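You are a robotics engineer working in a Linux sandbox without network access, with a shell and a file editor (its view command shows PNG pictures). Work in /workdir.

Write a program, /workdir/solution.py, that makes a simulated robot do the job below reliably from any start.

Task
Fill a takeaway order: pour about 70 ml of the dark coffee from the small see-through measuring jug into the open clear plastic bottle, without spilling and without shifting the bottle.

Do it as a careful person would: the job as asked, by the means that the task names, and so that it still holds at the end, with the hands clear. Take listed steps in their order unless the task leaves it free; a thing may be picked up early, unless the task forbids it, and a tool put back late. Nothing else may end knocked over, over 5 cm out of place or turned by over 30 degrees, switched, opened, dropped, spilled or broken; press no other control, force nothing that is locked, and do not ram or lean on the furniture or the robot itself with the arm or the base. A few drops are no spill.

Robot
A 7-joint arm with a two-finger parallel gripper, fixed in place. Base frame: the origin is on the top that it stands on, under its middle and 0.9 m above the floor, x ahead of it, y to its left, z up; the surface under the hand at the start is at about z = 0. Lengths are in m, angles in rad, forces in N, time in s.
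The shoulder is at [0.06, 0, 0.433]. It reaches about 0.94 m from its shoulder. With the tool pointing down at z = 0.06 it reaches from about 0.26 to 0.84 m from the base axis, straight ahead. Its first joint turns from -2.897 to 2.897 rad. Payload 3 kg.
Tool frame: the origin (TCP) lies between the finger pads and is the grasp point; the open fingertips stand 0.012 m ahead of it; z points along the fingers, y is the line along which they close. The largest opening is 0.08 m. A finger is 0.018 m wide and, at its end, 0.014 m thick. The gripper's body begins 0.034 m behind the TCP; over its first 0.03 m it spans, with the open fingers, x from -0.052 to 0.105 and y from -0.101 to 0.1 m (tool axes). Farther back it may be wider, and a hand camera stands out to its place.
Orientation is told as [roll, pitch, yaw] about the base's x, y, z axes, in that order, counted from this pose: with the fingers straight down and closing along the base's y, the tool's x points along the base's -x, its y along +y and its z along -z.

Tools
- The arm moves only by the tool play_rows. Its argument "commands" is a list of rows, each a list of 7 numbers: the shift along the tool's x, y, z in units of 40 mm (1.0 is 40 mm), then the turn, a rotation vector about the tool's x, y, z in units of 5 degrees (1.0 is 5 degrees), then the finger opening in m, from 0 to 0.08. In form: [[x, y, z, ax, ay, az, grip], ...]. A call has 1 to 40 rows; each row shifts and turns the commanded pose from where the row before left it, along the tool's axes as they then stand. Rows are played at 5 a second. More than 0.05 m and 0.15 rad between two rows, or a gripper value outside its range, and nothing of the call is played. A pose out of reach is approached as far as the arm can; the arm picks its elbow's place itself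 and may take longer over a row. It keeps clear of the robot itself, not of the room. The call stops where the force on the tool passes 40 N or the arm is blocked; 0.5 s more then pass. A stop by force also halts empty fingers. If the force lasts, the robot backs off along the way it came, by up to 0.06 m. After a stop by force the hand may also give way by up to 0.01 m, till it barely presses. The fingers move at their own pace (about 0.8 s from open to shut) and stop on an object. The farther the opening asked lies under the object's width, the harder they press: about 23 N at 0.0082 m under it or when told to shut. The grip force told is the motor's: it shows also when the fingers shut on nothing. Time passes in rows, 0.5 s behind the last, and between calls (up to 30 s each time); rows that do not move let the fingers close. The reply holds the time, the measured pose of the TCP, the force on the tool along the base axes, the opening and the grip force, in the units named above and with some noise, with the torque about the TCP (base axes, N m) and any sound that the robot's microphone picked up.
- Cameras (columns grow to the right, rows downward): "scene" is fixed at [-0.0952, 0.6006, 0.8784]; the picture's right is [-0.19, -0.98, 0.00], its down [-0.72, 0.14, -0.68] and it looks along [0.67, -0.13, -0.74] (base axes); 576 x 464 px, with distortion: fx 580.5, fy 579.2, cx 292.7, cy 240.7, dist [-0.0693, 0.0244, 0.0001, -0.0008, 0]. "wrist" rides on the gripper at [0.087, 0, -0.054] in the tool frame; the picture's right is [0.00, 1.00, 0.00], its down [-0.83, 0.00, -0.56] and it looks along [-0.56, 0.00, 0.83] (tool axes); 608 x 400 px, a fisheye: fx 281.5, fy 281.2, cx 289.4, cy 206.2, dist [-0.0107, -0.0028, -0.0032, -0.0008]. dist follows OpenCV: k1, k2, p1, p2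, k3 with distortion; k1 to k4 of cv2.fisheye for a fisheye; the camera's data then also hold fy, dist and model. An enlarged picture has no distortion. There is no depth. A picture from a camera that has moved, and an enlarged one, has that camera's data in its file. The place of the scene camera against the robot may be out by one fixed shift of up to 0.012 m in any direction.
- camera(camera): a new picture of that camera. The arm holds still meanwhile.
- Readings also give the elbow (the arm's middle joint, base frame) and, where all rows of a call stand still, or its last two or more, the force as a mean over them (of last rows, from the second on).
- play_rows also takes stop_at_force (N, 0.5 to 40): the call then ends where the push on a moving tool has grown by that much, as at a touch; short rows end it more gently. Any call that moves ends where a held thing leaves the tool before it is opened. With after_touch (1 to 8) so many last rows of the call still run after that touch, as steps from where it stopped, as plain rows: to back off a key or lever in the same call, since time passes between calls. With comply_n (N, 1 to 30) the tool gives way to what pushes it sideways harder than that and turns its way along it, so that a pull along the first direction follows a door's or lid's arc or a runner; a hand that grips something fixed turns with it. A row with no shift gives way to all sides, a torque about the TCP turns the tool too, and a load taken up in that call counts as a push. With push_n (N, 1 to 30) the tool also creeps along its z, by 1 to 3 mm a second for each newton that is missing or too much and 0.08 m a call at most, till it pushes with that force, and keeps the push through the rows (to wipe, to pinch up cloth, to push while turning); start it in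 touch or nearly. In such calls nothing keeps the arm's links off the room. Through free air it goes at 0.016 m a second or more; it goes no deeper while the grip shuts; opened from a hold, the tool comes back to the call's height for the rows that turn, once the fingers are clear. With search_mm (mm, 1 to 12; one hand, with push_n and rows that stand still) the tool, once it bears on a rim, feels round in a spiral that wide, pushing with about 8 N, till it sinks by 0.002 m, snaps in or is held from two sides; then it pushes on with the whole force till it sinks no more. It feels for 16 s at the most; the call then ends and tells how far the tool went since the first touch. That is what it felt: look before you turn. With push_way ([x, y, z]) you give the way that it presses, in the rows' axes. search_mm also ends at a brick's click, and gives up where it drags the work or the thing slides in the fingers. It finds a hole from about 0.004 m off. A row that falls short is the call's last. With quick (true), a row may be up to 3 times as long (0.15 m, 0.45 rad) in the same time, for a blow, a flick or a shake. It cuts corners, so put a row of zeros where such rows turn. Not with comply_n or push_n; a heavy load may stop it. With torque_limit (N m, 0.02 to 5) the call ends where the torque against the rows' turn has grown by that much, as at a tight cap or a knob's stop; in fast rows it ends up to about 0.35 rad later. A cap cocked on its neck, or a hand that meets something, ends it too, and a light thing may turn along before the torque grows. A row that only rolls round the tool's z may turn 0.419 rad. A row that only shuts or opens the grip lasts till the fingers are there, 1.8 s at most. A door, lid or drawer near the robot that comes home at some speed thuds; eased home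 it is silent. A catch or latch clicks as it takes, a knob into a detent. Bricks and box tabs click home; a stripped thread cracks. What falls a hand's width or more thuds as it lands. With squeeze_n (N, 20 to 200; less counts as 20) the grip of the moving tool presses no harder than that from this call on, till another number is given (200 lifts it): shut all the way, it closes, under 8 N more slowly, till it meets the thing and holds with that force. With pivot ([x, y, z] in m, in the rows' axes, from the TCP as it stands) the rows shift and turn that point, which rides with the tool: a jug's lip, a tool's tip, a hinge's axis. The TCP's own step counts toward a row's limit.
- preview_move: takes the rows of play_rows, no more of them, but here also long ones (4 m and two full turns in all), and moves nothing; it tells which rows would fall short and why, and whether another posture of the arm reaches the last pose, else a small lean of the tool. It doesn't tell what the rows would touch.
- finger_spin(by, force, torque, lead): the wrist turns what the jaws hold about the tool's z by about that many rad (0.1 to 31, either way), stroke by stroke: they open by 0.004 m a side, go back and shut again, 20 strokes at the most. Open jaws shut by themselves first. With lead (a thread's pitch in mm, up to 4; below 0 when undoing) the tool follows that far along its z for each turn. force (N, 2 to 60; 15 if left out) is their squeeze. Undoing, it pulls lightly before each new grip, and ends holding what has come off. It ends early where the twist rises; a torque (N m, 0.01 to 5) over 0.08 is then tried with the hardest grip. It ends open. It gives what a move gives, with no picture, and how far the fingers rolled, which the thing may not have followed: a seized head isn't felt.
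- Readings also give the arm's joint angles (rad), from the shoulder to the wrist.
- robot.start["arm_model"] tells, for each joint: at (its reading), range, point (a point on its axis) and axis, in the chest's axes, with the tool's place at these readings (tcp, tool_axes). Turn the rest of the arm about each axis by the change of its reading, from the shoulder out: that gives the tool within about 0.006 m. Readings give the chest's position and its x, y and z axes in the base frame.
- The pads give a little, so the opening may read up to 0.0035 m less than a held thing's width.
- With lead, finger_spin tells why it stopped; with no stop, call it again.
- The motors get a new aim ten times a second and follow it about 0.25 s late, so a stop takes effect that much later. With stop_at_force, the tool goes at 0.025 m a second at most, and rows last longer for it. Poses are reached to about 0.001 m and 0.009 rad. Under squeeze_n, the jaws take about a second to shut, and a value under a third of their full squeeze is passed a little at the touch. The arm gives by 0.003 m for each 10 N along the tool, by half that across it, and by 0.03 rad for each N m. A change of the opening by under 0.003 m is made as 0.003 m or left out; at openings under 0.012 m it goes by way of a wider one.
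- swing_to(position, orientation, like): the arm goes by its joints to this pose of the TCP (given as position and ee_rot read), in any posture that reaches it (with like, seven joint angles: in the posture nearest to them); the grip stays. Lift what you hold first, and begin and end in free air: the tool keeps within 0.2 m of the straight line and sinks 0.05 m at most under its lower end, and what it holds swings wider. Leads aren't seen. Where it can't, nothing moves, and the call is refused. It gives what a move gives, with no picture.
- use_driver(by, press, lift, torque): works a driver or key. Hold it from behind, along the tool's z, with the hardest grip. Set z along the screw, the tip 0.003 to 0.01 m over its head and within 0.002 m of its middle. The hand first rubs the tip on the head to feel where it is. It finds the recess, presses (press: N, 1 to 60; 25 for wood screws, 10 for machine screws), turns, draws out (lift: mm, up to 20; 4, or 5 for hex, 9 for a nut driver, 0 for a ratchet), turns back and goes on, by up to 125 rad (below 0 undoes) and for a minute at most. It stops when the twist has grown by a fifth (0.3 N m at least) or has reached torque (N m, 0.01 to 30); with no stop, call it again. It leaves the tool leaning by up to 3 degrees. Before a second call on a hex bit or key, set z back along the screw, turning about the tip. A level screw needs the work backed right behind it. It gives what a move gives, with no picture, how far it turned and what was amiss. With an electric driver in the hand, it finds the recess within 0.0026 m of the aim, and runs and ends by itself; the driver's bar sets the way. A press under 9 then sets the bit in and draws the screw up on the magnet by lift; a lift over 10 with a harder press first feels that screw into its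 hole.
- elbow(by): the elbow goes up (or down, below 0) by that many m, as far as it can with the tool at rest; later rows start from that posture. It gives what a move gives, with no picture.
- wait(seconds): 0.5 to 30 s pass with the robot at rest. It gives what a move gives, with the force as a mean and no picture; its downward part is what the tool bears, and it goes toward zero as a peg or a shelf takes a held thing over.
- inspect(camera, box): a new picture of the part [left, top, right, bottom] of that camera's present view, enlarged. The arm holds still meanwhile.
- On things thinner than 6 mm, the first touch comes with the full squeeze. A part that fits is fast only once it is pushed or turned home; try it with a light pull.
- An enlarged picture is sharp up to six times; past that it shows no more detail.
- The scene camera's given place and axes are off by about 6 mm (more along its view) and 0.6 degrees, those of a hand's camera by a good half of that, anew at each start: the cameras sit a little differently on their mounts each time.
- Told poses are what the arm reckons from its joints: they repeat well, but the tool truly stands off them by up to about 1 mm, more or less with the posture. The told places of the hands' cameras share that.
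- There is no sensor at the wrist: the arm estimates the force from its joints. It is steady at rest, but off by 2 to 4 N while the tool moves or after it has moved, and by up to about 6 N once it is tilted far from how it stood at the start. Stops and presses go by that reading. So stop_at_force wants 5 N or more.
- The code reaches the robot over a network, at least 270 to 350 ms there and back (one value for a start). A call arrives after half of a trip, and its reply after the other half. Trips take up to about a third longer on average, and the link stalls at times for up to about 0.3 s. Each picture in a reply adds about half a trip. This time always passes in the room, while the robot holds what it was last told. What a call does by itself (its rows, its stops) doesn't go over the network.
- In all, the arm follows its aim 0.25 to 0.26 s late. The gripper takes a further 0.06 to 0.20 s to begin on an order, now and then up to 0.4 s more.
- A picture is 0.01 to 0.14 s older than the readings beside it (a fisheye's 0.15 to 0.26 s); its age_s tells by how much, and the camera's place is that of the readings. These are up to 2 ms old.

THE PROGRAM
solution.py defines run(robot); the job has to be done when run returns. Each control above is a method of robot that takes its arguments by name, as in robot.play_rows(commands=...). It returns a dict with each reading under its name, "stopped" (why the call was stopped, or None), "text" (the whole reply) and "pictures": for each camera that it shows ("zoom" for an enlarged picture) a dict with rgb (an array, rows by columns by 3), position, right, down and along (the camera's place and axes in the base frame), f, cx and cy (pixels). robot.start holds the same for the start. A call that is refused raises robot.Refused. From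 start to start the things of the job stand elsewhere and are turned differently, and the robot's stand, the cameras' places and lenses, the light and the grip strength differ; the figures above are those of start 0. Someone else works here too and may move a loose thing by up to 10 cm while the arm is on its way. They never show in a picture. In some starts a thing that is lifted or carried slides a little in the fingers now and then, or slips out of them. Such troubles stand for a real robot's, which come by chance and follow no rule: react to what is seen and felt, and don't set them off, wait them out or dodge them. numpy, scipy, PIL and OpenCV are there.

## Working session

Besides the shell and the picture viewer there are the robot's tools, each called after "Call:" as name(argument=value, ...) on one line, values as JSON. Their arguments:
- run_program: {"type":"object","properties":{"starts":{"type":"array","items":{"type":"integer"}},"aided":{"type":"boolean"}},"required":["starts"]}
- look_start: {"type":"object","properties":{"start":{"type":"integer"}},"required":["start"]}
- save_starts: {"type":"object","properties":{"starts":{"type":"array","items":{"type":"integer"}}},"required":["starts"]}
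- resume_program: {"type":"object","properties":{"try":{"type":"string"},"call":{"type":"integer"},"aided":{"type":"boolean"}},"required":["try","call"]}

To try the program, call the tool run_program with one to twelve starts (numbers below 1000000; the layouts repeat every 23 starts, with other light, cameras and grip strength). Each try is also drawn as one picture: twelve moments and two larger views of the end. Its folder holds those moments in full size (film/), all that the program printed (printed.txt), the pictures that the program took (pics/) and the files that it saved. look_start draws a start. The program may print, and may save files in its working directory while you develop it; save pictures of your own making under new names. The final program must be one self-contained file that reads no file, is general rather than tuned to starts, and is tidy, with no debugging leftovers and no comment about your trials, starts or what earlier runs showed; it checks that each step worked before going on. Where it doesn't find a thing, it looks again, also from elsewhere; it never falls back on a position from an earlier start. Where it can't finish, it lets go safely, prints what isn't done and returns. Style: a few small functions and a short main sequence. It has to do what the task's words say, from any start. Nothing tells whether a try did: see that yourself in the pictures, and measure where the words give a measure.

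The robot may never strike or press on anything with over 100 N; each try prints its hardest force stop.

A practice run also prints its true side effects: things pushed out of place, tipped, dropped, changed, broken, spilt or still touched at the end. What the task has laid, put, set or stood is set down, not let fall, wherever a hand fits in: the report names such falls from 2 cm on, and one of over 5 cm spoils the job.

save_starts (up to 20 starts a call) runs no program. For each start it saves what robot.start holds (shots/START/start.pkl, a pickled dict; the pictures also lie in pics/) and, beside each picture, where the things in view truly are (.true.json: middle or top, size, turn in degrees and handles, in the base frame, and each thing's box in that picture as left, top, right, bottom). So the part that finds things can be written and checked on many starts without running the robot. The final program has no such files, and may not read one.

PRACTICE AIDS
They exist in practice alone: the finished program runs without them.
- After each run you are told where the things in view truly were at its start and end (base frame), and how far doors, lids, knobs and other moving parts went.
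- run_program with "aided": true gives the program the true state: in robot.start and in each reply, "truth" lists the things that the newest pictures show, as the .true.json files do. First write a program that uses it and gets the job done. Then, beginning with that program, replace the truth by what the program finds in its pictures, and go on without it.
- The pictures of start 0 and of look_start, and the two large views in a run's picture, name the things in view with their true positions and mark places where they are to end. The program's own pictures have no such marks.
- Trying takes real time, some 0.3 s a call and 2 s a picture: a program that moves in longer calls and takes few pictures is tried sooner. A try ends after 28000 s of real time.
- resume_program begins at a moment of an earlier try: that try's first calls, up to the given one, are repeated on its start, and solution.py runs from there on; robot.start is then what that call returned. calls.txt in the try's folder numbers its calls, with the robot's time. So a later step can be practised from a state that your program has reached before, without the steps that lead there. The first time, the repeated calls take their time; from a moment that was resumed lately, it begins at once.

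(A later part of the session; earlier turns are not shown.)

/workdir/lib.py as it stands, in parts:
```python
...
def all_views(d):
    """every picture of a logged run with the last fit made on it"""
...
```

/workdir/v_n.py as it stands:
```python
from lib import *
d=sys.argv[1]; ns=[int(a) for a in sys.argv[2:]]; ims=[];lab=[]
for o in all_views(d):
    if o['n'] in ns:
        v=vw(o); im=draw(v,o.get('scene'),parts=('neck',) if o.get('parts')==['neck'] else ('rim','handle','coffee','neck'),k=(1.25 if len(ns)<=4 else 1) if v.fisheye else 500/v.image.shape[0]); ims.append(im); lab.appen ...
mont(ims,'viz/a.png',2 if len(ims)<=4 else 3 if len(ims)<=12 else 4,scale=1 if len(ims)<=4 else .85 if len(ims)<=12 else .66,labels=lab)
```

```bash
cd /workdir && OMP_NUM_THREADS=1 python showlog.py runs/038_start231 | cut -c1-170; cat v_bot.py; OMP_NUM_THREADS=1 python v_bot.py runs/038_start231 runs/038_start232 runs/038_start235 runs/037_start230
```

```text
     neck q0.72 [301.1 740.8]
PLAN [ 0. -6.] goal None lift 0.02
     way m28
#40 t69.6 tilt 0.0/0.3/0 ml 126.1 q0.60 0.92 [-0.8 -0.   0.4] [-0.3  0.1  0.3] w9.7 dJ [ 1. -1. -0.]     neck q0.72 [301.1 740.8]     way m33
#43 t72.2 tilt 0.0/0.4/0 ml 125.9 q0.60 0.93 [-1.2 -0.   0.4] [-0.3  0.2  0.3] w9.7 dJ [-1. -1. -0.]     neck q0.72 [301.1 740.8]     way m32     neck q0.72 [301.1 740.9]
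PLAN [38.1 -6.8] goal [0.3 0.6 0.  0.  0. ] lift 0.02
     way m35
#89 t173.2 tilt 0.0/2.6/2 ml 131.2 q0.66 0.59 [ 0.1 -0.1  8.2] [-5.2  0.   1.7] w4.2 dJ [ 2.  0. -4.]     neck q0.72 [301.1 740.9]     way m35
#92 t176.3 tilt 0.0/0.4/1 ml 129.5 q0.65 0.60 [-0.8 -0.3  8.3] [-5.  -0.2  2.4] w4.2 dJ [ 3.  1. -3.]     neck q0.72 [301.1 740.9]     way m35
#95 t182.6 tilt 0.0/0.9/0 ml 124.3 q0.66 0.59 [-1.6 -1.1  9.1] [-4.6 -1.1  2.7] w4.2 dJ [-0.  4. -4.]     neck q0.72 [301.1 740.9]     way m33
#98 t188.9 tilt 0.0/2.3/1 ml 134.5 q0.65 0.64 [ 1.6 -0.9  8.6] [-5.4  0.9  0.4] w4.2 dJ [ 0.  4. -4.]     neck q0.72 [301.1 740.9]     way m35
#101 t191.7 tilt 0.0/0.6/2 ml 136.4 q0.64 0.63 [ 2.8 -1.3  9.3] [-5.3  1.2 -0.9] w4.2 dJ [ 1.  3. -4.]     neck q0.72 [301.1 740.9]     way m27     neck q0.72 [301.1 740.
PLAN [  0.  -54.3] goal None lift 0.02
     way m35
#148 t274.6 tilt 0.0/0.4/0 ml 122.2 q0.73 0.67 [-0.8  0.   0.6] [ 0.3  0.6 -0.2] w9.6 dJ [-0. -0. -1.]     neck q0.72 [301.1 740.8]     way m35
#151 t277.2 tilt 0.0/0.3/0 ml 122.9 q0.73 0.68 [-1.   0.1  0.4] [ 0.1  0.7 -0.1] w9.6 dJ [-1. -1. -0.]     neck q0.72 [301.1 740.8]     way m35
#154 t281.3 tilt 1.0/1.0/2 ml 122.2 q0.72 0.68 [-0.7  0.2  1. ] [ 0.1  0.9 -0. ] w9.6 dJ [ 1. -0. -0.]     neck q0.72 [301.1 740.8]     way m35
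#157 t285.2 tilt 0.1/0.2/1 ml 121.6 q0.72 0.68 [-0.6  0.1  0.7] [ 0.3  0.8 -0.3] w9.6 dJ [ 1. -0. -1.]     neck q0.72 [301.1 740.8]     way m35
#160 t288.7 tilt 0.3/0.6/1 ml 123.1 q0.73 0.67 [-0.5  0.1  0.4] [ 0.5  0.4 -0.1] w9.6 dJ [-1. -0. -0.]     neck q0.65 [301.2 740.9]     way m30
#163 t295.6 tilt 45.0/50.6/49 ml 109.6 q0.64 0.79 [ 1.2  0.2 -0.6] [-0.1 -5.5  0.3] w9.6 dJ [-0. -1.  1.]
#165 t304.2 tilt 64.5/64.8/63 ml 98.1 q0.67 0.80 [ 1.2  0.2 -0.6] [-0.1 -5.5  0.3] w9.6 dJ [ 0. -1.  1.]
#167 t306.8 tilt 65.8/65.8/64 ml 98.3 q0.67 0.83 [ 1.2  0.2 -0.6] [-0.1 -5.5  0.3] w9.6 dJ [-0. -1.  1.]
#169 t309.5 tilt 67.1/67.1/65 ml 98.8 q0.68 0.80 [ 1.2  0.2 -0.6] [-0.1 -5.5  0.3] w9.6 dJ [-1. -0.  2.]
#171 t312.0 tilt 68.4/68.8/67 ml 94.6 q0.67 0.75 [ 1.2  0.2 -0.6] [-0.1 -5.5  0.3] w9.6 dJ [-0. -1.  2.]
#173 t314.6 tilt 69.7/69.2/68 ml 82.1 q0.66 0.75 [ 1.2  0.2 -0.6] [-0.1 -5.5  0.3] w9.5 dJ [ 0. -0.  1.]
#175 t317.2 tilt 71.0/71.1/69 ml 74.0 q0.66 0.74 [ 1.2  0.2 -0.6] [-0.1 -5.5  0.3] w9.5 dJ [-0. -0.  1.]
#177 t319.7 tilt 72.3/72.4/71 ml 68.2 q0.69 0.72 [ 1.2  0.2 -0.6] [-0.1 -5.5  0.3] w9.5 dJ [-0. -1.  2.]
#179 t322.2 tilt 73.6/73.5/72 ml 51.0 q0.70 0.77 [ 1.2  0.2 -0.6] [-0.1 -5.5  0.3] w9.5 dJ [-0. -0.  1.]
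#181 t324.5 tilt 74.3/73.0/73 ml 52.5 q0.69 0.86 [0.1 0.1 1.3] [-0.2 -4.   0.2] w9.4 dJ [ 0. -1. -0.]
#183 t326.9 tilt 75.0/74.9/75 ml 40.6 q0.70 0.80 [0.1 0.1 1.3] [-0.2 -4.   0.2] w9.4 dJ [-0. -1. -1.]
#185 t331.9 tilt 45.0/45.4/45 ml 45.9 q0.63 0.87 [-0.5  0.1  0.9] [ 0.2 -4.1  0.4] w9.4 dJ [-0. -0. -0.]
#188 t340.8 tilt 0.1/4.3/3 ml 61.5 q0.71 0.58 [-1.5  0.2 -3.2] [-0.6 -8.8  0.3] w9.3 dJ [-2. -2.  1.]     way m35     neck q0.72 [301.  740.8]
PLAN [ 0.  -3.2] goal [ 0.4  0.6  0.  -1.3  0. ] lift 0.02
     way m35
#232 t426.9 tilt 0.0/0.2/0 ml 51.2 q0.59 0.93 [ 0.5 -0.  -0. ] [-0.   0.1  0.2] w9.6 dJ [1. 0. 0.]     way m35
#234 t429.0 tilt 0.0/0.2/0 ml 51.1 q0.60 0.93 [ 0.5  0.  -0. ] [-0.1  0.1  0.2] w9.6 dJ [1. 1. 0.]     way m35
#236 t436.1 tilt 10.1/10.5/10 ml 49.2 q0.61 0.92 [ 0.4  0.  -0. ] [-0.2 -0.2  0.2] w9.6 dJ [0. 0. 0.]     neck q0.72 [301.  740.8]     way m35
#239 t443.3 tilt 0.0/0.4/0 ml 51.1 q0.60 0.92 [0.3 0.  0.3] [-0.1 -0.2  0.6] w9.6 dJ [ 1. -0. -0.]     neck q0.72 [301.  740.8]     way m35
#242 t445.9 tilt 0.0/0.4/0 ml 51.1 q0.62 0.92 [-0.5  0.   0.4] [-0.4  0.   0.2] w9.6 dJ [1. 0. 0.]     neck q0.72 [301.  740.8]     way m29     neck q0.73 [301.1 740.8]
from lib import *
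def bottle_pics(d):
    L=pickle.load(open(d+'/log.pkl','rb')); V=all_views(d)
    held=[o for o in V if 'key' in o]
    k=max(held,key=lambda o:o['key'][4])['key'] if held else np.zeros(5)
    last=[o for o in V if len(o.get('parts',[]))==8]
    o=last[-1]; sc=o['scene']; i=V.index(o)
    zs=[p for p in V[:i+1] if 'zoom' in p['file']][-4:]
    return sc,k,zs,last[0]['scene']
def level_in_bottle(v,sc):
    # near-side wall, brightness against height
    a=np.arctan2(*(v.place-sc.bottle)[1::-1])+np.linspace(-.7,.7,21); z=np.arange(-.005,.07,.0005)
    P=sc.bottle+keys(.03*np.cos(a),.03*np.sin(a),z[:,None])
    return z,np.nanmean(v.sample(v.pixels(P,sc.mount)),1)
if __name__=='__main__':
    ims=[];lab=[]
    for d in sys.argv[1:]:
        sc,k,zs,s0=bottle_pics(d)
        for o,half in ((zs[1],.1),(zs[3],.06)):
            v=vw(o); im=(255*(v.picture['rgb']/255.)**.55).astype(np.uint8).copy()
            top=sc.bottle+BOTTLE_HEIGHT*UP
            p=v.pixels(np.array([top-.04*outward(k[3]),top-.022*outward(k[3])]),sc.mount).astype(int); cv2.arrowedLine(im,tuple(map(int,p[0])),tuple(map(int,p[1])),(255,0,0),1)
            if half>.08:
                a=np.arctan2(*(v.place-sc.bottle)[1::-1])
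                for ml in (0,60,70,80):
                    for s in (-1.2,1.2):
                        u=v.pixels(sc.bottle+keys(.03*np.cos(a+s),.03*np.sin(a+s),.004+ml/2620),sc.mount); cv2.circle(im,tuple(map(int,u)),1,(0,255,0) if ml==70 else (255,255,0),-1)
            c=v.pixels(sc.bottle+(.09 if half>.08 else .14)*UP,sc.mount); r=int(v.picture['f']*half/norm(v.place-top))
            ims.append(cv2.resize(cv2.getRectSubPix(im,(2*r,2*r),tuple(map(float,c))),(480,480))); lab.append('%s %.0f->%.0f'%(d[5:],s0.ml,sc.ml))
    mont(ims,'viz/a.png',4 if len(ims)>2 else 2,scale=1 if len(ims)<=8 else .8,labels=lab)
```

View /workdir/viz/a.png

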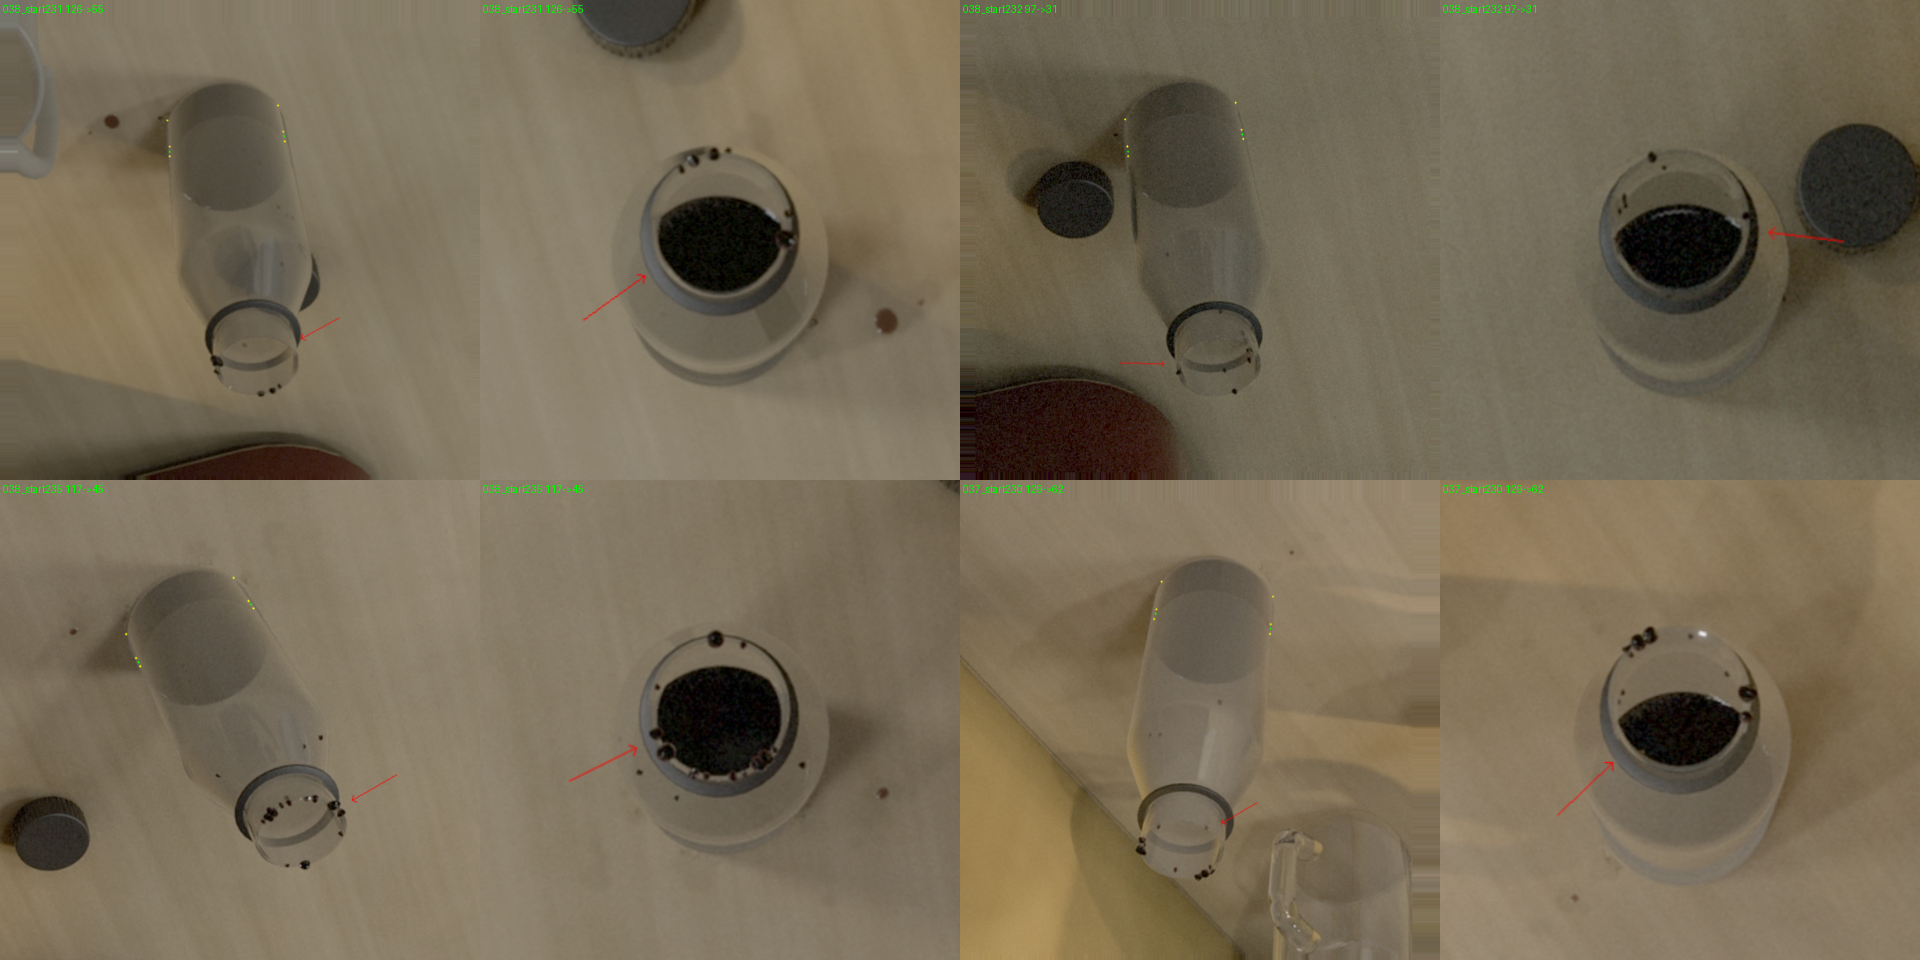

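Call:
run_program(starts=[238,239,241,242,245,251], aided=true)

```text
start 238: the program ran to its end; ended at 204 s after 121 calls; force stops 0; side effects: none; picture: runs/039_start238/film.png
truly, at the start (base frame, m): measuring jug middle [0.339, 0.524, 0.061], turned -166.0 degrees; takeaway bottle middle [0.146, 0.63, 0.084], turned -32.0 degrees; butter lump middle [0.547, 0.179, 0.31], turned -90.0 degrees; pastry brush middle [0.587, 0.243, 0.319], turned 12.0 degrees; steel dish middle [0.552, 0.202, 0.3], turned -90.0 degrees; waffle iron lid middle [0.361, 0.182, 0.227], turned to -0.0 degrees (shut 0.0, open 86.0); waffle iron middle [0.392, 0.182, 0.14], turned -90.0 degrees
truly, at the end (base frame, m): measuring jug middle [0.34, 0.524, 0.061], turned -166.0 degrees; takeaway bottle middle [0.146, 0.63, 0.084], turned -32.0 degrees; waffle iron lid middle [0.361, 0.182, 0.227], turned to -0.0 degrees (shut 0.0, open 86.0); pastry brush middle [0.587, 0.243, 0.319], turned 12.0 degrees; steel dish middle [0.552, 0.202, 0.3], turned -90.0 degrees; butter lump middle [0.547, 0.179, 0.31], turned -90.0 degrees
truly, parts that move: waffle iron lid turns from 0 (shut) to 86 (open) degrees: -0 at the start, -0 to -0 on the way, -0 at the end; waffle heat dial turns from 0 (shut) to 210 (open) degrees: 0 at the start, 0 to 0 on the way, 0 at the end; top counter unit drawer slides from 0 (shut) to 475 (open) mm: 0 at the start, 0 to 0 on the way, 0 at the end
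t39 pour  [  0. -22.] s17 m35 ml 127
Poured about 74 ml; the jug is back in its place.

start 239: the program ran to its end; ended at 447 s after 274 calls; force stops 0; side effects: none; picture: runs/039_start239/film.png
truly, at the start (base frame, m): measuring jug middle [0.222, 0.597, 0.061], turned -18.0 degrees; takeaway bottle middle [0.417, 0.635, 0.084], turned -136.0 degrees
truly, at the end (base frame, m): measuring jug middle [0.221, 0.597, 0.061], turned -18.0 degrees; takeaway bottle middle [0.417, 0.635, 0.084], turned -136.0 degrees
truly, parts that move: waffle iron lid turns from 0 (shut) to 86 (open) degrees: -0 at the start, -0 to -0 on the way, -0 at the end; blender hood turns from 0 (shut) to 98 (open) degrees: -0 at the start, -0 to -0 on the way, -0 at the end; blender speed dial turns from 0 (shut) to 120 (open) degrees: 0 at the start, 0 to 0 on the way, 0 at the end; waffle heat dial turns from 0 (shut) to 210 (open) degrees: 0 at the start, 0 to 0 on the way, 0 at the end; frothing disc turns from 0 (shut) to 360 (open) degrees: 0 at the start, 0 to 0 on the way, 0 at the end; pulse key slides from 0 (shut) to 2 (open) mm: -0 at the start, -0 to -0 on the way, -0 at the end
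t37 pour  [  0. -22.] s14 m31 ml 114
Looking again, since a move was stopped: stopped in row 9: the held thing left the tool; the commanded pose is now the measured one.
t123 pour  [  0. -19.] s12 m23 ml 114
Looking again, since a move was stopped: stopped in row 13: the held thing left the tool; the commanded pose is now the measured one.
t209 pour  [  0. -36.] s16 m29 ml 114
t357 move  [  0. -21.] s21 m35 ml 46
Poured about 69 ml; the jug is back in its place.

start 241: the program ran to its end; ended at 209 s after 127 calls; force stops 0; side effects: none; picture: runs/039_start241/film.png
truly, at the start (base frame, m): measuring jug middle [0.479, 0.47, 0.061], turned 18.0 degrees; takeaway bottle middle [0.183, 0.649, 0.084], turned 133.0 degrees; waffle iron lid middle [0.361, 0.132, 0.227], turned to -0.0 degrees (shut 0.0, open 86.0); waffle heat dial middle [0.182, 0.231, 0.064], turned to 0.0 degrees (shut 0.0, open 210.0)
truly, at the end (base frame, m): measuring jug middle [0.478, 0.47, 0.061], turned 17.0 degrees; takeaway bottle middle [0.183, 0.649, 0.084], turned 133.0 degrees; pastry brush middle [0.587, 0.193, 0.319], turned 12.0 degrees; steel dish middle [0.552, 0.152, 0.3], turned -90.0 degrees; butter lump middle [0.547, 0.129, 0.31], turned -90.0 degrees; waffle iron lid middle [0.361, 0.132, 0.227], turned to -0.0 degrees (shut 0.0, open 86.0)
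truly, parts that move: waffle iron lid turns from 0 (shut) to 86 (open) degrees: -0 at the start, -0 to -0 on the way, -0 at the end; waffle heat dial turns from 0 (shut) to 210 (open) degrees: 0 at the start, 0 to 0 on the way, 0 at the end; blender hood turns from 0 (shut) to 98 (open) degrees: -0 at the start, -0 to -0 on the way, -0 at the end; frothing disc turns from 0 (shut) to 360 (open) degrees: 0 at the start, 0 to 0 on the way, 0 at the end; drive coupling turns from 0 (shut) to 360 (open) degrees: 0 at the start, 0 to 0 on the way, 0 at the end
t39 pour  [ 0. -7.] s12 m25 ml 94
Poured about 74 ml; the jug is back in its place.

start 242: the program ran to its end; ended at 214 s after 117 calls; force stops 0; side effects: none; picture: runs/039_start242/film.png
truly, at the start (base frame, m): measuring jug middle [0.142, 0.614, 0.061], turned -82.0 degrees; takeaway bottle middle [0.272, 0.598, 0.084], turned -124.0 degrees; waffle iron lid middle [0.361, 0.182, 0.227], turned to -0.0 degrees (shut 0.0, open 86.0); pastry brush middle [0.587, 0.243, 0.319], turned 12.0 degrees; steel dish middle [0.552, 0.202, 0.3], turned -90.0 degrees; butter lump middle [0.547, 0.179, 0.31], turned -90.0 degrees; waffle heat dial middle [0.182, 0.281, 0.064], turned to 0.0 degrees (shut 0.0, open 210.0); waffle iron middle [0.392, 0.182, 0.14], turned -90.0 degrees
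truly, at the end (base frame, m): measuring jug middle [0.142, 0.614, 0.061], turned -83.0 degrees; takeaway bottle middle [0.272, 0.598, 0.084], turned -124.0 degrees
truly, parts that move: waffle iron lid turns from 0 (shut) to 86 (open) degrees: -0 at the start, -0 to -0 on the way, -0 at the end; waffle heat dial turns from 0 (shut) to 210 (open) degrees: 0 at the start, 0 to 0 on the way, 0 at the end
t37 pour  [  0. -26.] s9 m19 ml 115
Poured about 69 ml; the jug is back in its place.

start 245: the program ran to its end; ended at 419 s after 234 calls; force stops 0; side effects: none; picture: runs/039_start245/film.png
truly, at the start (base frame, m): measuring jug middle [0.483, 0.461, 0.061], turned 40.0 degrees; takeaway bottle middle [0.161, 0.532, 0.084], turned -82.0 degrees
truly, at the end (base frame, m): measuring jug middle [0.485, 0.463, 0.061], turned 44.0 degrees; takeaway bottle middle [0.161, 0.532, 0.084], turned -82.0 degrees; pastry brush middle [0.587, 0.193, 0.319], turned 12.0 degrees; butter lump middle [0.547, 0.129, 0.31], turned -90.0 degrees; steel dish middle [0.552, 0.152, 0.3], turned -90.0 degrees; waffle iron lid middle [0.361, 0.132, 0.227], turned to -0.0 degrees (shut 0.0, open 86.0); waffle iron middle [0.392, 0.132, 0.14], turned -90.0 degrees
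truly, parts that move: waffle iron lid turns from 0 (shut) to 86 (open) degrees: -0 at the start, -0 to -0 on the way, -0 at the end; waffle heat dial turns from 0 (shut) to 210 (open) degrees: 0 at the start, 0 to 0 on the way, 0 at the end; blender speed dial turns from 0 (shut) to 120 (open) degrees: 0 at the start, 0 to 0 on the way, 0 at the end; drive coupling turns from 0 (shut) to 360 (open) degrees: 0 at the start, 0 to 0 on the way, 0 at the end; frothing disc turns from 0 (shut) to 360 (open) degrees: 0 at the start, 0 to 0 on the way, 0 at the end; blender hood turns from 0 (shut) to 98 (open) degrees: -0 at the start, -0 to -0 on the way, -0 at the end; pulse key slides from 0 (shut) to 2 (open) mm: -0 at the start, -0 to -0 on the way, -0 at the end
t39 pour  [ 0. -8.] s12 m27 ml 100
Looking again, since the jug has slipped in the fingers.
t170 pour  [  0. -38.] s21 m35 ml 87
t313 move rim [-25.  -7.] s15 m35 ml 29
Poured about 70 ml; the jug is back in its place.

start 251: the program ran to its end; ended at 487 s after 276 calls; force stops 0; side effects: none; picture: runs/039_start251/film.png
truly, at the start (base frame, m): measuring jug middle [0.195, 0.493, 0.061], turned -140.0 degrees; takeaway bottle middle [0.195, 0.663, 0.084], turned 0.0 degrees; waffle iron lid middle [0.361, 0.182, 0.227], turned to -0.0 degrees (shut 0.0, open 86.0); waffle heat dial middle [0.182, 0.281, 0.064], turned to 0.0 degrees (shut 0.0, open 210.0); pastry brush middle [0.587, 0.243, 0.319], turned 12.0 degrees; steel dish middle [0.552, 0.202, 0.3], turned -90.0 degrees
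truly, at the end (base frame, m): measuring jug middle [0.195, 0.495, 0.061], turned -142.0 degrees; takeaway bottle middle [0.195, 0.663, 0.084], turned 0.0 degrees; waffle iron lid middle [0.361, 0.182, 0.227], turned to -0.0 degrees (shut 0.0, open 86.0)
truly, parts that move: waffle iron lid turns from 0 (shut) to 86 (open) degrees: -0 at the start, -0 to -0 on the way, -0 at the end; waffle heat dial turns from 0 (shut) to 210 (open) degrees: 0 at the start, 0 to 0 on the way, 0 at the end; blender speed dial turns from 0 (shut) to 120 (open) degrees: 0 at the start, 0 to 0 on the way, 0 at the end; pulse key slides from 0 (shut) to 2 (open) mm: -0 at the start, -0 to -0 on the way, -0 at the end; frothing disc turns from 0 (shut) to 360 (open) degrees: 0 at the start, 0 to 0 on the way, 0 at the end; blender hood turns from 0 (shut) to 98 (open) degrees: -0 at the start, -0 to -0 on the way, -0 at the end
t38 pour  [-23. -41.] s8 m35 ml 120
Looking again, since the jug has slipped in the fingers.
t131 pour  [  0. -35.] s20 m35 ml 119
t289 move rim [-132.   -7.] s17 m35 ml 52
Looking again, since the jug has slipped in the fingers.
t384 move rim [-146.   -7.] s18 m35 ml 52
Poured about 69 ml; the jug is back in its place.
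```

```bash
cd /workdir && OMP_NUM_THREADS=1 python showlog.py runs/039_start245 | cut -c1-170;  OMP_NUM_THREADS=1 python showlog.py runs/039_start251 | cut -c1-170; OMP_NUM_THREADS=1 python v_bot.py runs/039_start*
```

```text
     neck q0.17 [195.8 524. ]
PLAN [ 0.  -7.9] goal None lift 0.02
     way m32
#38 t70.6 tilt 0.0/0.4/0 ml 99.1 q0.57 0.93 [-0.3 -0.   0.9] [-0.4  0.4 -0. ] w9.9 dJ [-1. -0. -0.]     way m32
#40 t72.9 tilt 0.0/0.3/0 ml 99.0 q0.57 0.92 [-1.  -0.   0.8] [-0.4  0.5  0.1] w9.9 dJ [ 0.  1. -0.]     way m30
#42 t80.4 tilt 3.9/4.7/5 ml 98.0 q0.58 0.93 [ 0.2 -0.1  0.5] [-0.3 -0.1 -0.6] w9.9 dJ [ 0. -0. -1.]     way m35
#44 t88.4 tilt 0.4/1.8/1 ml 97.9 q0.55 0.93 [ 2.4 -0.1 -1.1] [-0.3 -1.5 -0.8] w9.9 dJ [ 2. -0.  0.]     way m35
#46 t91.7 tilt 0.5/0.1/1 ml 98.0 q0.54 0.93 [ 2.1 -0.1 -0.5] [-0.5 -1.2 -0.7] w9.9 dJ [ 1. -0.  0.]     way m31
#48 t98.3 tilt 45.0/42.1/44 ml 101.1 q0.48 0.92 [-0.6 -1.6  2.7] [-0.7  1.5  0.9] w9.9 dJ [-0.  0. -1.]
#50 t107.4 tilt 65.4/65.5/68 ml 87.8 q0.49 0.84 [-0.6 -1.6  2.7] [-0.7  1.5  0.9] w9.9 dJ [-1.  1. -1.]
#52 t110.0 tilt 66.7/66.6/69 ml 83.7 q0.48 0.87 [-0.6 -1.6  2.7] [-0.7  1.5  0.9] w9.9 dJ [-1.  1. -1.]
#54 t112.5 tilt 68.0/68.1/70 ml 83.7 q0.46 0.84 [-0.6 -1.6  2.7] [-0.7  1.5  0.9] w9.9 dJ [-1.  1. -2.]
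#57 t123.7 tilt 0.4/3.5/3 ml 86.1 q0.56 0.93 [ 1.9 -1.6 -0.5] [-0.4 -1.6  0.8] w9.9 dJ [ 1. -0. -0.]     way m35     neck q0.23 [180.2 488.3]
PLAN [  0.  -37.9] goal None lift 0.02
     way m35
#99 t198.2 tilt 0.0/0.5/0 ml 84.0 q0.67 0.93 [-0.2 -0.   0.4] [ 0.2  0.1 -0.1] w9.6 dJ [-0.  0. -1.]     way m35
#101 t200.2 tilt 0.0/0.3/0 ml 84.0 q0.67 0.93 [-0.1 -0.1 -0. ] [0.2 0.  0. ] w9.6 dJ [-0. -0. -1.]     way m35
#103 t202.4 tilt 0.1/0.2/0 ml 84.0 q0.67 0.93 [ 0.3 -0.1  0. ] [ 0.1  0.1 -0.2] w9.6 dJ [-1. -0. -1.]     way m35
#105 t204.6 tilt 0.0/0.2/0 ml 83.6 q0.66 0.93 [-0.1 -0.1 -0.2] [ 0.2  0.  -0.1] w9.6 dJ [ 0. -0. -1.]     way m35
#107 t207.7 tilt 0.5/0.5/1 ml 84.4 q0.65 0.93 [-0.2 -0.1  0.5] [ 0.1  0.1 -0. ] w9.6 dJ [-1.  0. -0.]     way m35
#109 t214.1 tilt 45.0/45.9/45 ml 82.2 q0.58 0.87 [ 0.7 -0.1  0.4] [-0.2 -0.7 -0.3] w9.6 dJ [-1.  0. -0.]
#111 t220.2 tilt 67.5/67.2/67 ml 69.1 q0.55 0.90 [ 0.7 -0.1  0.4] [-0.2 -0.7 -0.3] w9.6 dJ [-1.  0.  0.]
#113 t222.7 tilt 68.8/69.2/68 ml 66.5 q0.56 0.79 [ 0.7 -0.1  0.4] [-0.2 -0.7 -0.3] w9.6 dJ [-2.  0. -1.]
#115 t225.3 tilt 70.1/69.8/69 ml 68.2 q0.56 0.88 [ 0.7 -0.1  0.4] [-0.2 -0.7 -0.3] w9.6 dJ [-1.  1. -0.]
#117 t227.8 tilt 71.4/71.6/71 ml 66.1 q0.56 0.77 [ 0.7 -0.1  0.4] [-0.2 -0.7 -0.3] w9.6 dJ [-2.  1. -0.]
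#119 t230.4 tilt 72.7/72.4/72 ml 60.2 q0.56 0.75 [ 0.7 -0.1  0.4] [-0.2 -0.7 -0.3] w9.6 dJ [-1.  0. -0.]
#121 t233.0 tilt 74.0/74.3/74 ml 48.0 q0.53 0.84 [ 0.7 -0.1  0.4] [-0.2 -0.7 -0.3] w9.6 dJ [-2.  1. -0.]
#123 t235.5 tilt 75.3/75.1/74 ml 40.2 q0.52 0.78 [ 0.7 -0.1  0.4] [-0.2 -0.7 -0.3] w9.6 dJ [-1.  1.  0.]
#125 t237.9 tilt 76.4/76.7/76 ml 32.3 q0.52 0.86 [ 0.7 -0.1  0.4] [-0.2 -0.7 -0.3] w9.6 dJ [-1.  0.  0.]
#127 t240.0 tilt 77.2/77.1/76 ml 25.8 q0.53 0.78 [ 0.7 -0.1  0.4] [-0.2 -0.7 -0.3] w9.6 dJ [-1.  1.  0.]
#129 t242.2 tilt 77.9/77.7/77 ml 23.3 q0.52 0.81 [ 0.7 -0.1  0.4] [-0.2 -0.7 -0.3] w9.6 dJ [-2.  0. -0.]
#131 t244.3 tilt 78.6/78.6/78 ml 20.2 q0.51 0.79 [ 0.7 -0.1  0.4] [-0.2 -0.7 -0.3] w9.6 dJ [-1.  0. -0.]
#133 t246.5 tilt 79.3/79.4/79 ml 15.8 q0.51 0.80 [ 0.7 -0.1  0.4] [-0.2 -0.7 -0.3] w9.6 dJ [-2.  0.  0.]
#135 t251.9 tilt 45.0/45.4/44 ml 25.1 q0.59 0.88 [ 1.1 -0.1 -0.5] [-0.1 -1.3 -0.1] w9.6 dJ [-1.  0.  0.]
#138 t260.7 tilt 0.0/1.0/1 ml 25.5 q0.66 0.93 [-0.2 -0.1 -0.1] [ 0.1 -0.2  0.3] w9.6 dJ [-1.  0. -1.]
#140 t263.1 tilt 0.1/0.3/0 ml 25.1 q0.67 0.93 [-0.1 -0.1  0.2] [-0.1 -0.1  0.3] w9.6 dJ [-0. -0. -0.]
#142 t265.3 tilt 0.0/0.2/0 ml 25.8 q0.67 0.93 [ 0.1 -0.1  0.5] [ 0.1 -0.   0.2] w9.6 dJ [-1. -0. -1.]
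#144 t267.3 tilt 0.0/0.1/0 ml 24.3 q0.67 0.93 [-0.  -0.2  0.2] [ 0.3 -0.1  0.1] w9.6 dJ [-1.  0. -0.]     way m35     neck q0.63 [160.5 517.9]
PLAN [-24.9  -7.3] goal [ 0.5  0.5  0.  -2.4  0. ] lift 0.02
     way m35
#186 t341.5 tilt 0.0/2.4/2 ml 45.2 q0.56 0.55 [-1.3  0.8  2.4] [-4.9  1.1  3.5] w4.5 dJ [ 3.  1. -3.]     neck q0.72 [160.5 518. ]     way m35
#189 t344.8 tilt 0.0/0.1/1 ml 45.3 q0.57 0.55 [-1.4  1.2  1.8] [-5.   1.3  3.6] w4.5 dJ [ 2.  1. -2.]     neck q0.72 [160.5 518. ]     way m35
#192 t352.5 tilt 0.5/0.8/1 ml 43.2 q0.64 0.48 [-1.5  1.7  2. ] [-5.1  0.8  3.4] w4.5 dJ [ 1. -1. -2.]     neck q0.69 [160.5 518. ]     way m35
#195 t361.2 tilt 0.0/0.3/1 ml 43.8 q0.63 0.43 [-0.8  2.   1.7] [-5.2  0.8  3.3] w4.5 dJ [-1. -1. -2.]     neck q0.66 [160.5 517.9]     way m35
#198 t363.8 tilt 0.0/0.2/0 ml 44.1 q0.64 0.43 [-0.9  1.9  2.2] [-5.1  0.8  3.4] w4.5 dJ [-1. -1. -2.]     neck q0.65 [160.5 517.9]     way m35     neck q0.15 [193.2 532.9
     neck q0.73 [207.2 669.4]
PLAN [-22.6 -40.6] goal None lift 0.02
     way m35
#38 t68.2 tilt 0.0/0.4/0 ml 120.0 q0.65 0.94 [ 0.3 -0.  -0.3] [0.6 0.3 1.1] w9.7 dJ [-1. -1. -0.]     neck q0.73 [207.2 669.4]     way m35
#41 t71.0 tilt 0.0/0.2/1 ml 119.6 q0.65 0.94 [-0.1 -0.  -0.1] [0.6 0.4 1.1] w9.7 dJ [-0. -1.  0.]     neck q0.73 [207.2 669.4]     way m35
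#44 t75.9 tilt 2.9/6.6/7 ml 117.3 q0.71 0.94 [-12.7   0.9  10.1] [-8.8 -3.7 12. ] w9.9 dJ [-1. -1. -0.]     way m35     neck q0.73 [207.2 669.4]
PLAN [  0.  -34.6] goal None lift 0.02
     way m35
#89 t162.5 tilt 0.0/0.2/0 ml 118.3 q0.69 0.94 [-0.7 -0.  -0.7] [ 0.4  0.2 -0.3] w9.7 dJ [-2. -1. -1.]     way m35
#91 t164.8 tilt 0.0/0.3/0 ml 118.4 q0.69 0.94 [-0.3 -0.   0.2] [ 0.5  0.1 -0.5] w9.7 dJ [-1. -0. -1.]     way m35
#93 t167.7 tilt 0.4/3.7/4 ml 118.2 q0.69 0.94 [-0.3  0.   0.5] [ 0.3 -3.2 -0.2] w9.7 dJ [-1. -1. -0.]     way m35
#95 t171.9 tilt 0.1/3.6/4 ml 116.1 q0.70 0.94 [-1.   0.2  0.7] [-0.1 -6.5  0.3] w9.7 dJ [-1.  0.  0.]     way m35
#97 t178.1 tilt 1.5/1.7/2 ml 117.0 q0.69 0.94 [-0.5  0.1  0.5] [ 0.3 -6.7 -0.1] w9.7 dJ [-2.  1. -1.]     neck q0.74 [207.2 669.4]     way m35
#100 t185.3 tilt 45.0/45.1/45 ml 119.8 q0.61 0.91 [-0.4  0.2  1.2] [ 0.1 -6.9 -0.1] w9.7 dJ [-1. -0. -0.]
#102 t190.6 tilt 63.5/63.5/63 ml 103.0 q0.60 0.87 [-0.4  0.2  1.2] [ 0.1 -6.9 -0.1] w9.7 dJ [-1. -0.  0.]
#104 t193.2 tilt 64.8/64.5/64 ml 104.0 q0.59 0.93 [-0.4  0.2  1.2] [ 0.1 -6.9 -0.1] w9.7 dJ [-1. -1. -0.]
#106 t195.9 tilt 66.1/66.1/66 ml 101.8 q0.59 0.92 [-0.4  0.2  1.2] [ 0.1 -6.9 -0.1] w9.7 dJ [-1. -0.  0.]
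#108 t198.5 tilt 67.4/67.8/68 ml 91.7 q0.58 0.92 [-0.4  0.2  1.2] [ 0.1 -6.9 -0.1] w9.7 dJ [-2. -0.  1.]
#110 t201.3 tilt 68.7/68.6/68 ml 84.0 q0.57 0.86 [-0.4  0.2  1.2] [ 0.1 -6.9 -0.1] w9.7 dJ [-2.  0.  0.]
#112 t204.1 tilt 70.0/69.9/70 ml 74.9 q0.57 0.85 [-0.4  0.2  1.2] [ 0.1 -6.9 -0.1] w9.7 dJ [-1.  0.  0.]
#114 t206.7 tilt 71.3/71.7/72 ml 63.4 q0.58 0.86 [-0.4  0.2  1.2] [ 0.1 -6.9 -0.1] w9.7 dJ [-2.  0.  1.]
#116 t209.3 tilt 72.6/72.5/72 ml 54.9 q0.59 0.89 [-0.4  0.2  1.2] [ 0.1 -6.9 -0.1] w9.7 dJ [-2. -1.  0.]
#118 t211.9 tilt 73.5/73.3/73 ml 46.9 q0.58 0.90 [-0.4  0.2  1.2] [ 0.1 -6.9 -0.1] w9.7 dJ [-1. -0. -0.]
#120 t214.3 tilt 74.2/74.3/74 ml 41.8 q0.58 0.92 [-0.4  0.2  1.2] [ 0.1 -6.9 -0.1] w9.7 dJ [-2. -0.  0.]
#122 t216.6 tilt 74.9/75.1/75 ml 36.9 q0.57 0.90 [-0.4  0.2  1.2] [ 0.1 -6.9 -0.1] w9.7 dJ [-1. -0. -0.]
#124 t221.7 tilt 45.0/43.6/45 ml 42.9 q0.58 0.93 [-1.6  0.1  2.2] [ 0.9 -5.5 -0. ] w9.7 dJ [-1. -0. -1.]
#127 t230.7 tilt 0.1/1.3/1 ml 47.5 q0.70 0.94 [-0.6  0.2  1. ] [ 0.2 -6.9  0. ] w9.7 dJ [-2.  0. -0.]
#129 t234.6 tilt 0.4/0.5/0 ml 48.4 q0.72 0.94 [-0.5  0.1  0. ] [ 0.3 -6.9 -0.3] w9.7 dJ [-1. -0. -0.]
#131 t237.6 tilt 0.0/0.3/0 ml 47.5 q0.72 0.94 [0.1 0.1 0. ] [ 0.1 -6.9 -0.2] w9.7 dJ [-1.  0.  0.]
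#133 t239.7 tilt 0.0/0.3/0 ml 47.9 q0.72 0.94 [-0.7  0.1  0.8] [ 0.2 -6.9 -0.1] w9.7 dJ [-2. -1. -0.]     way m35     neck q0.74 [207.2 669.3]
PLAN [-131.6   -6.9] goal [0.2 0.5 0.  0.7 0. ] lift 0.02
     way m35
#177 t319.3 tilt 0.0/4.8/3 ml 73.1 q0.57 0.52 [ 2.5 -1.  -0.1] [5.5 1.9 0.2] w4.6 dJ [-1. -5. -0.]     neck q0.74 [207.2 669.4]     way m35
#180 t324.9 tilt 0.0/0.3/2 ml 73.8 q0.57 0.49 [ 2.4 -1.3 -0.2] [ 5.5  2.  -0.1] w4.6 dJ [-2. -2. -1.]     neck q0.74 [207.2 669.4]     way m33
#183 t329.1 tilt 0.1/2.2/1 ml 68.4 q0.56 0.57 [ 0.9 -0.8 11.4] [ 6.   4.1 -0.2] w4.3 dJ [-1. -1. -2.]     way m22     neck q0.74 [207.2 669.4]
PLAN [-146.4   -6.9] goal [0.2 0.5 0.  0.7 0. ] lift 0.02
     way m35
#229 t413.5 tilt 0.0/4.1/3 ml 59.3 q0.57 0.43 [ 0.8 -1.   5.8] [ 5.1  2.4 -0.1] w3.6 dJ [-2. -1. -1.]     neck q0.74 [207.2 669.4]     way m35
#232 t419.4 tilt 0.0/3.3/2 ml 45.8 q0.58 0.51 [-1.   0.1  7. ] [ 4.1 -0.8  0.1] w3.4 dJ [-1.  8. -2.]     neck q0.74 [207.2 669.4]     way m35
#235 t425.6 tilt 0.0/3.3/1 ml 71.7 q0.56 0.53 [ 1.6 -1.4  6.1] [5.7 2.2 0.5] w3.4 dJ [-3.  2. -2.]     neck q0.74 [207.2 669.4]     way m28
#238 t432.0 tilt 0.0/0.9/2 ml 64.1 q0.58 0.54 [ 0.5 -0.6  6.4] [5.  1.4 0.5] w3.4 dJ [-2. -0. -1.]     neck q0.74 [207.2 669.4]     way m31
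#241 t434.6 tilt 0.0/0.1/2 ml 65.3 q0.60 0.52 [ 0.4 -0.6  6.4] [5.2 1.5 0.6] w3.4 dJ [-1. -0. -1.]     neck q0.74 [207.2 669.4]     way m31     neck q0.74 [207.2 669.4]
```

View /workdir/viz/a.png

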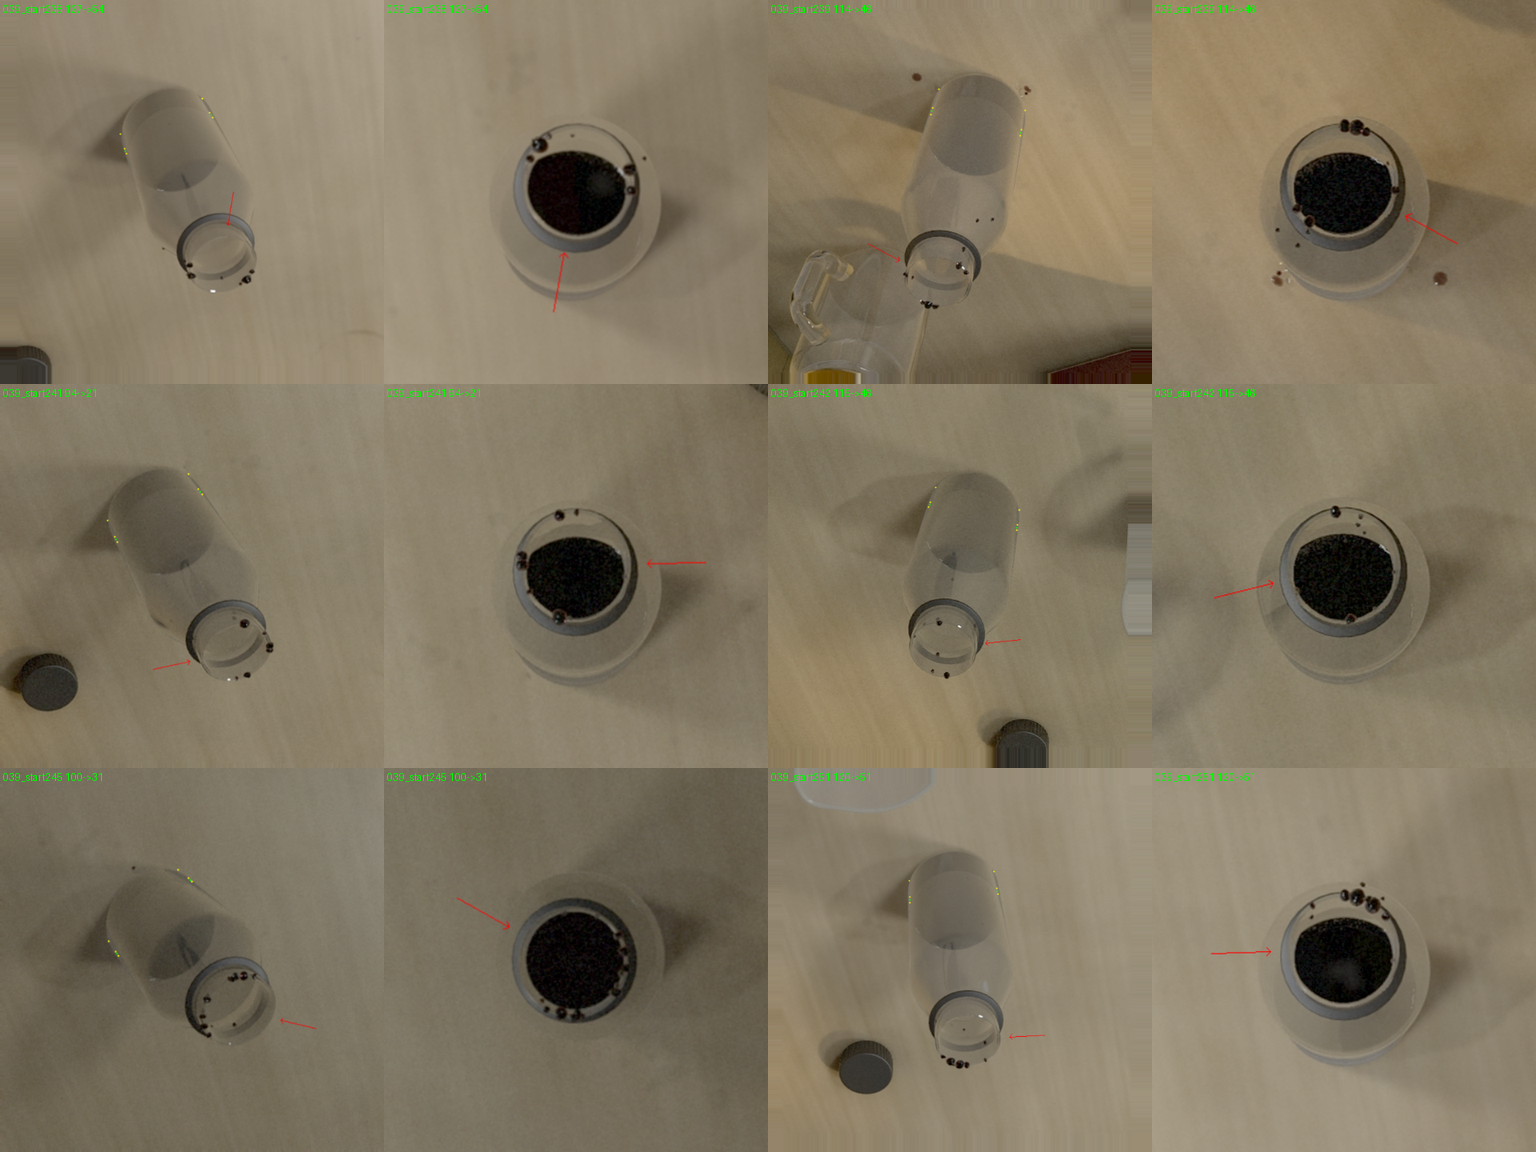

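```bash
cd /workdir && OMP_NUM_THREADS=1 python - <<'E'
from lib import *
for o in all_views('runs/039_start245'):
    if o.get('parts')==['neck']: print(o['n'],o['q'],o['file'])
E
OMP_NUM_THREADS=1 python v_n.py runs/039_start245 46 48 50 54 109 133
```

```text
14 [0.172] runs/039_start245/pics/018_zoom.png
75 [0.227] runs/039_start245/pics/096_zoom.png
162 [0.634] runs/039_start245/pics/195_zoom.png
187 [0.715] runs/039_start245/pics/222_zoom.png
190 [0.72] runs/039_start245/pics/225_zoom.png
193 [0.693] runs/039_start245/pics/229_zoom.png
196 [0.657] runs/039_start245/pics/232_zoom.png
199 [0.655] runs/039_start245/pics/235_zoom.png
221 [0.153] runs/039_start245/pics/259_zoom.png
```

View /workdir/viz/a.png

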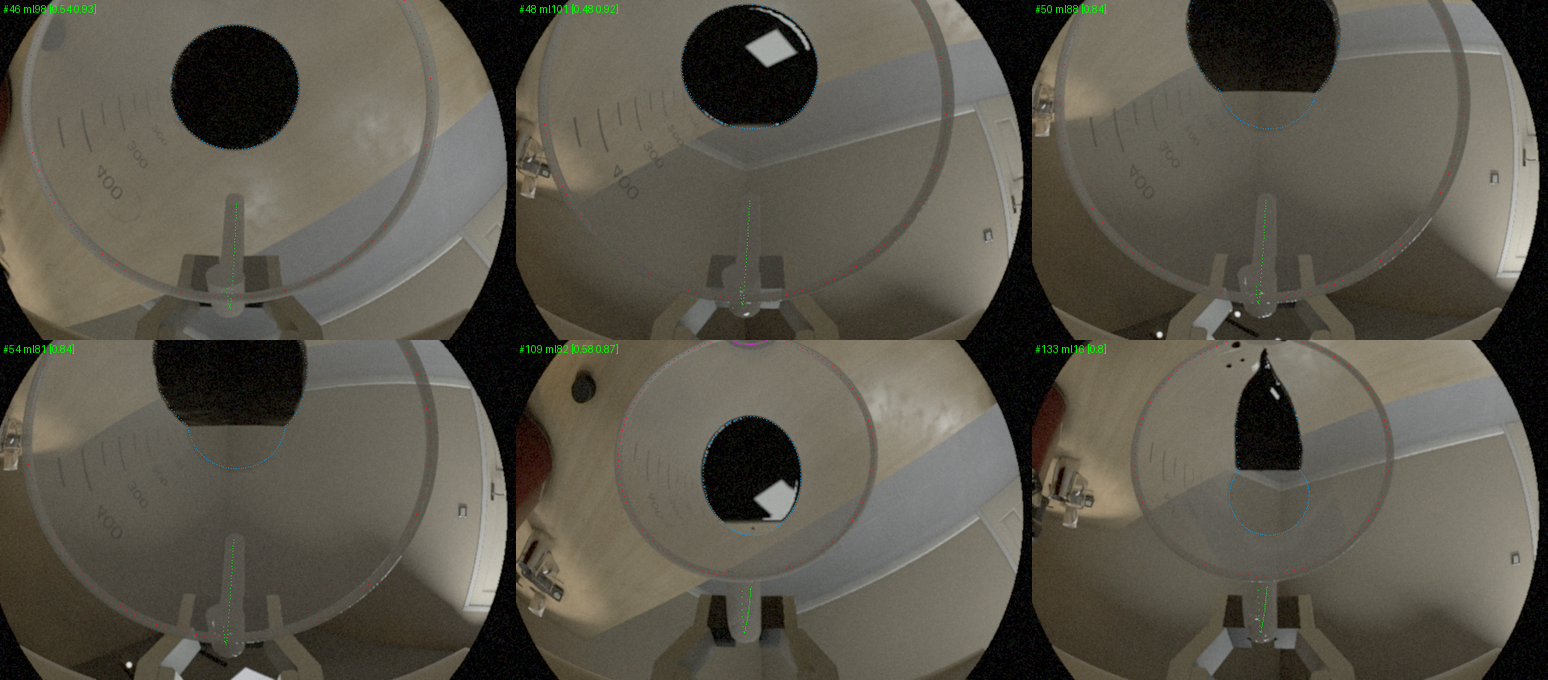

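```bash
cd /workdir && OMP_NUM_THREADS=1 python v_n.py runs/039_start245 14 75 162 221
```

```text
(no output)
```

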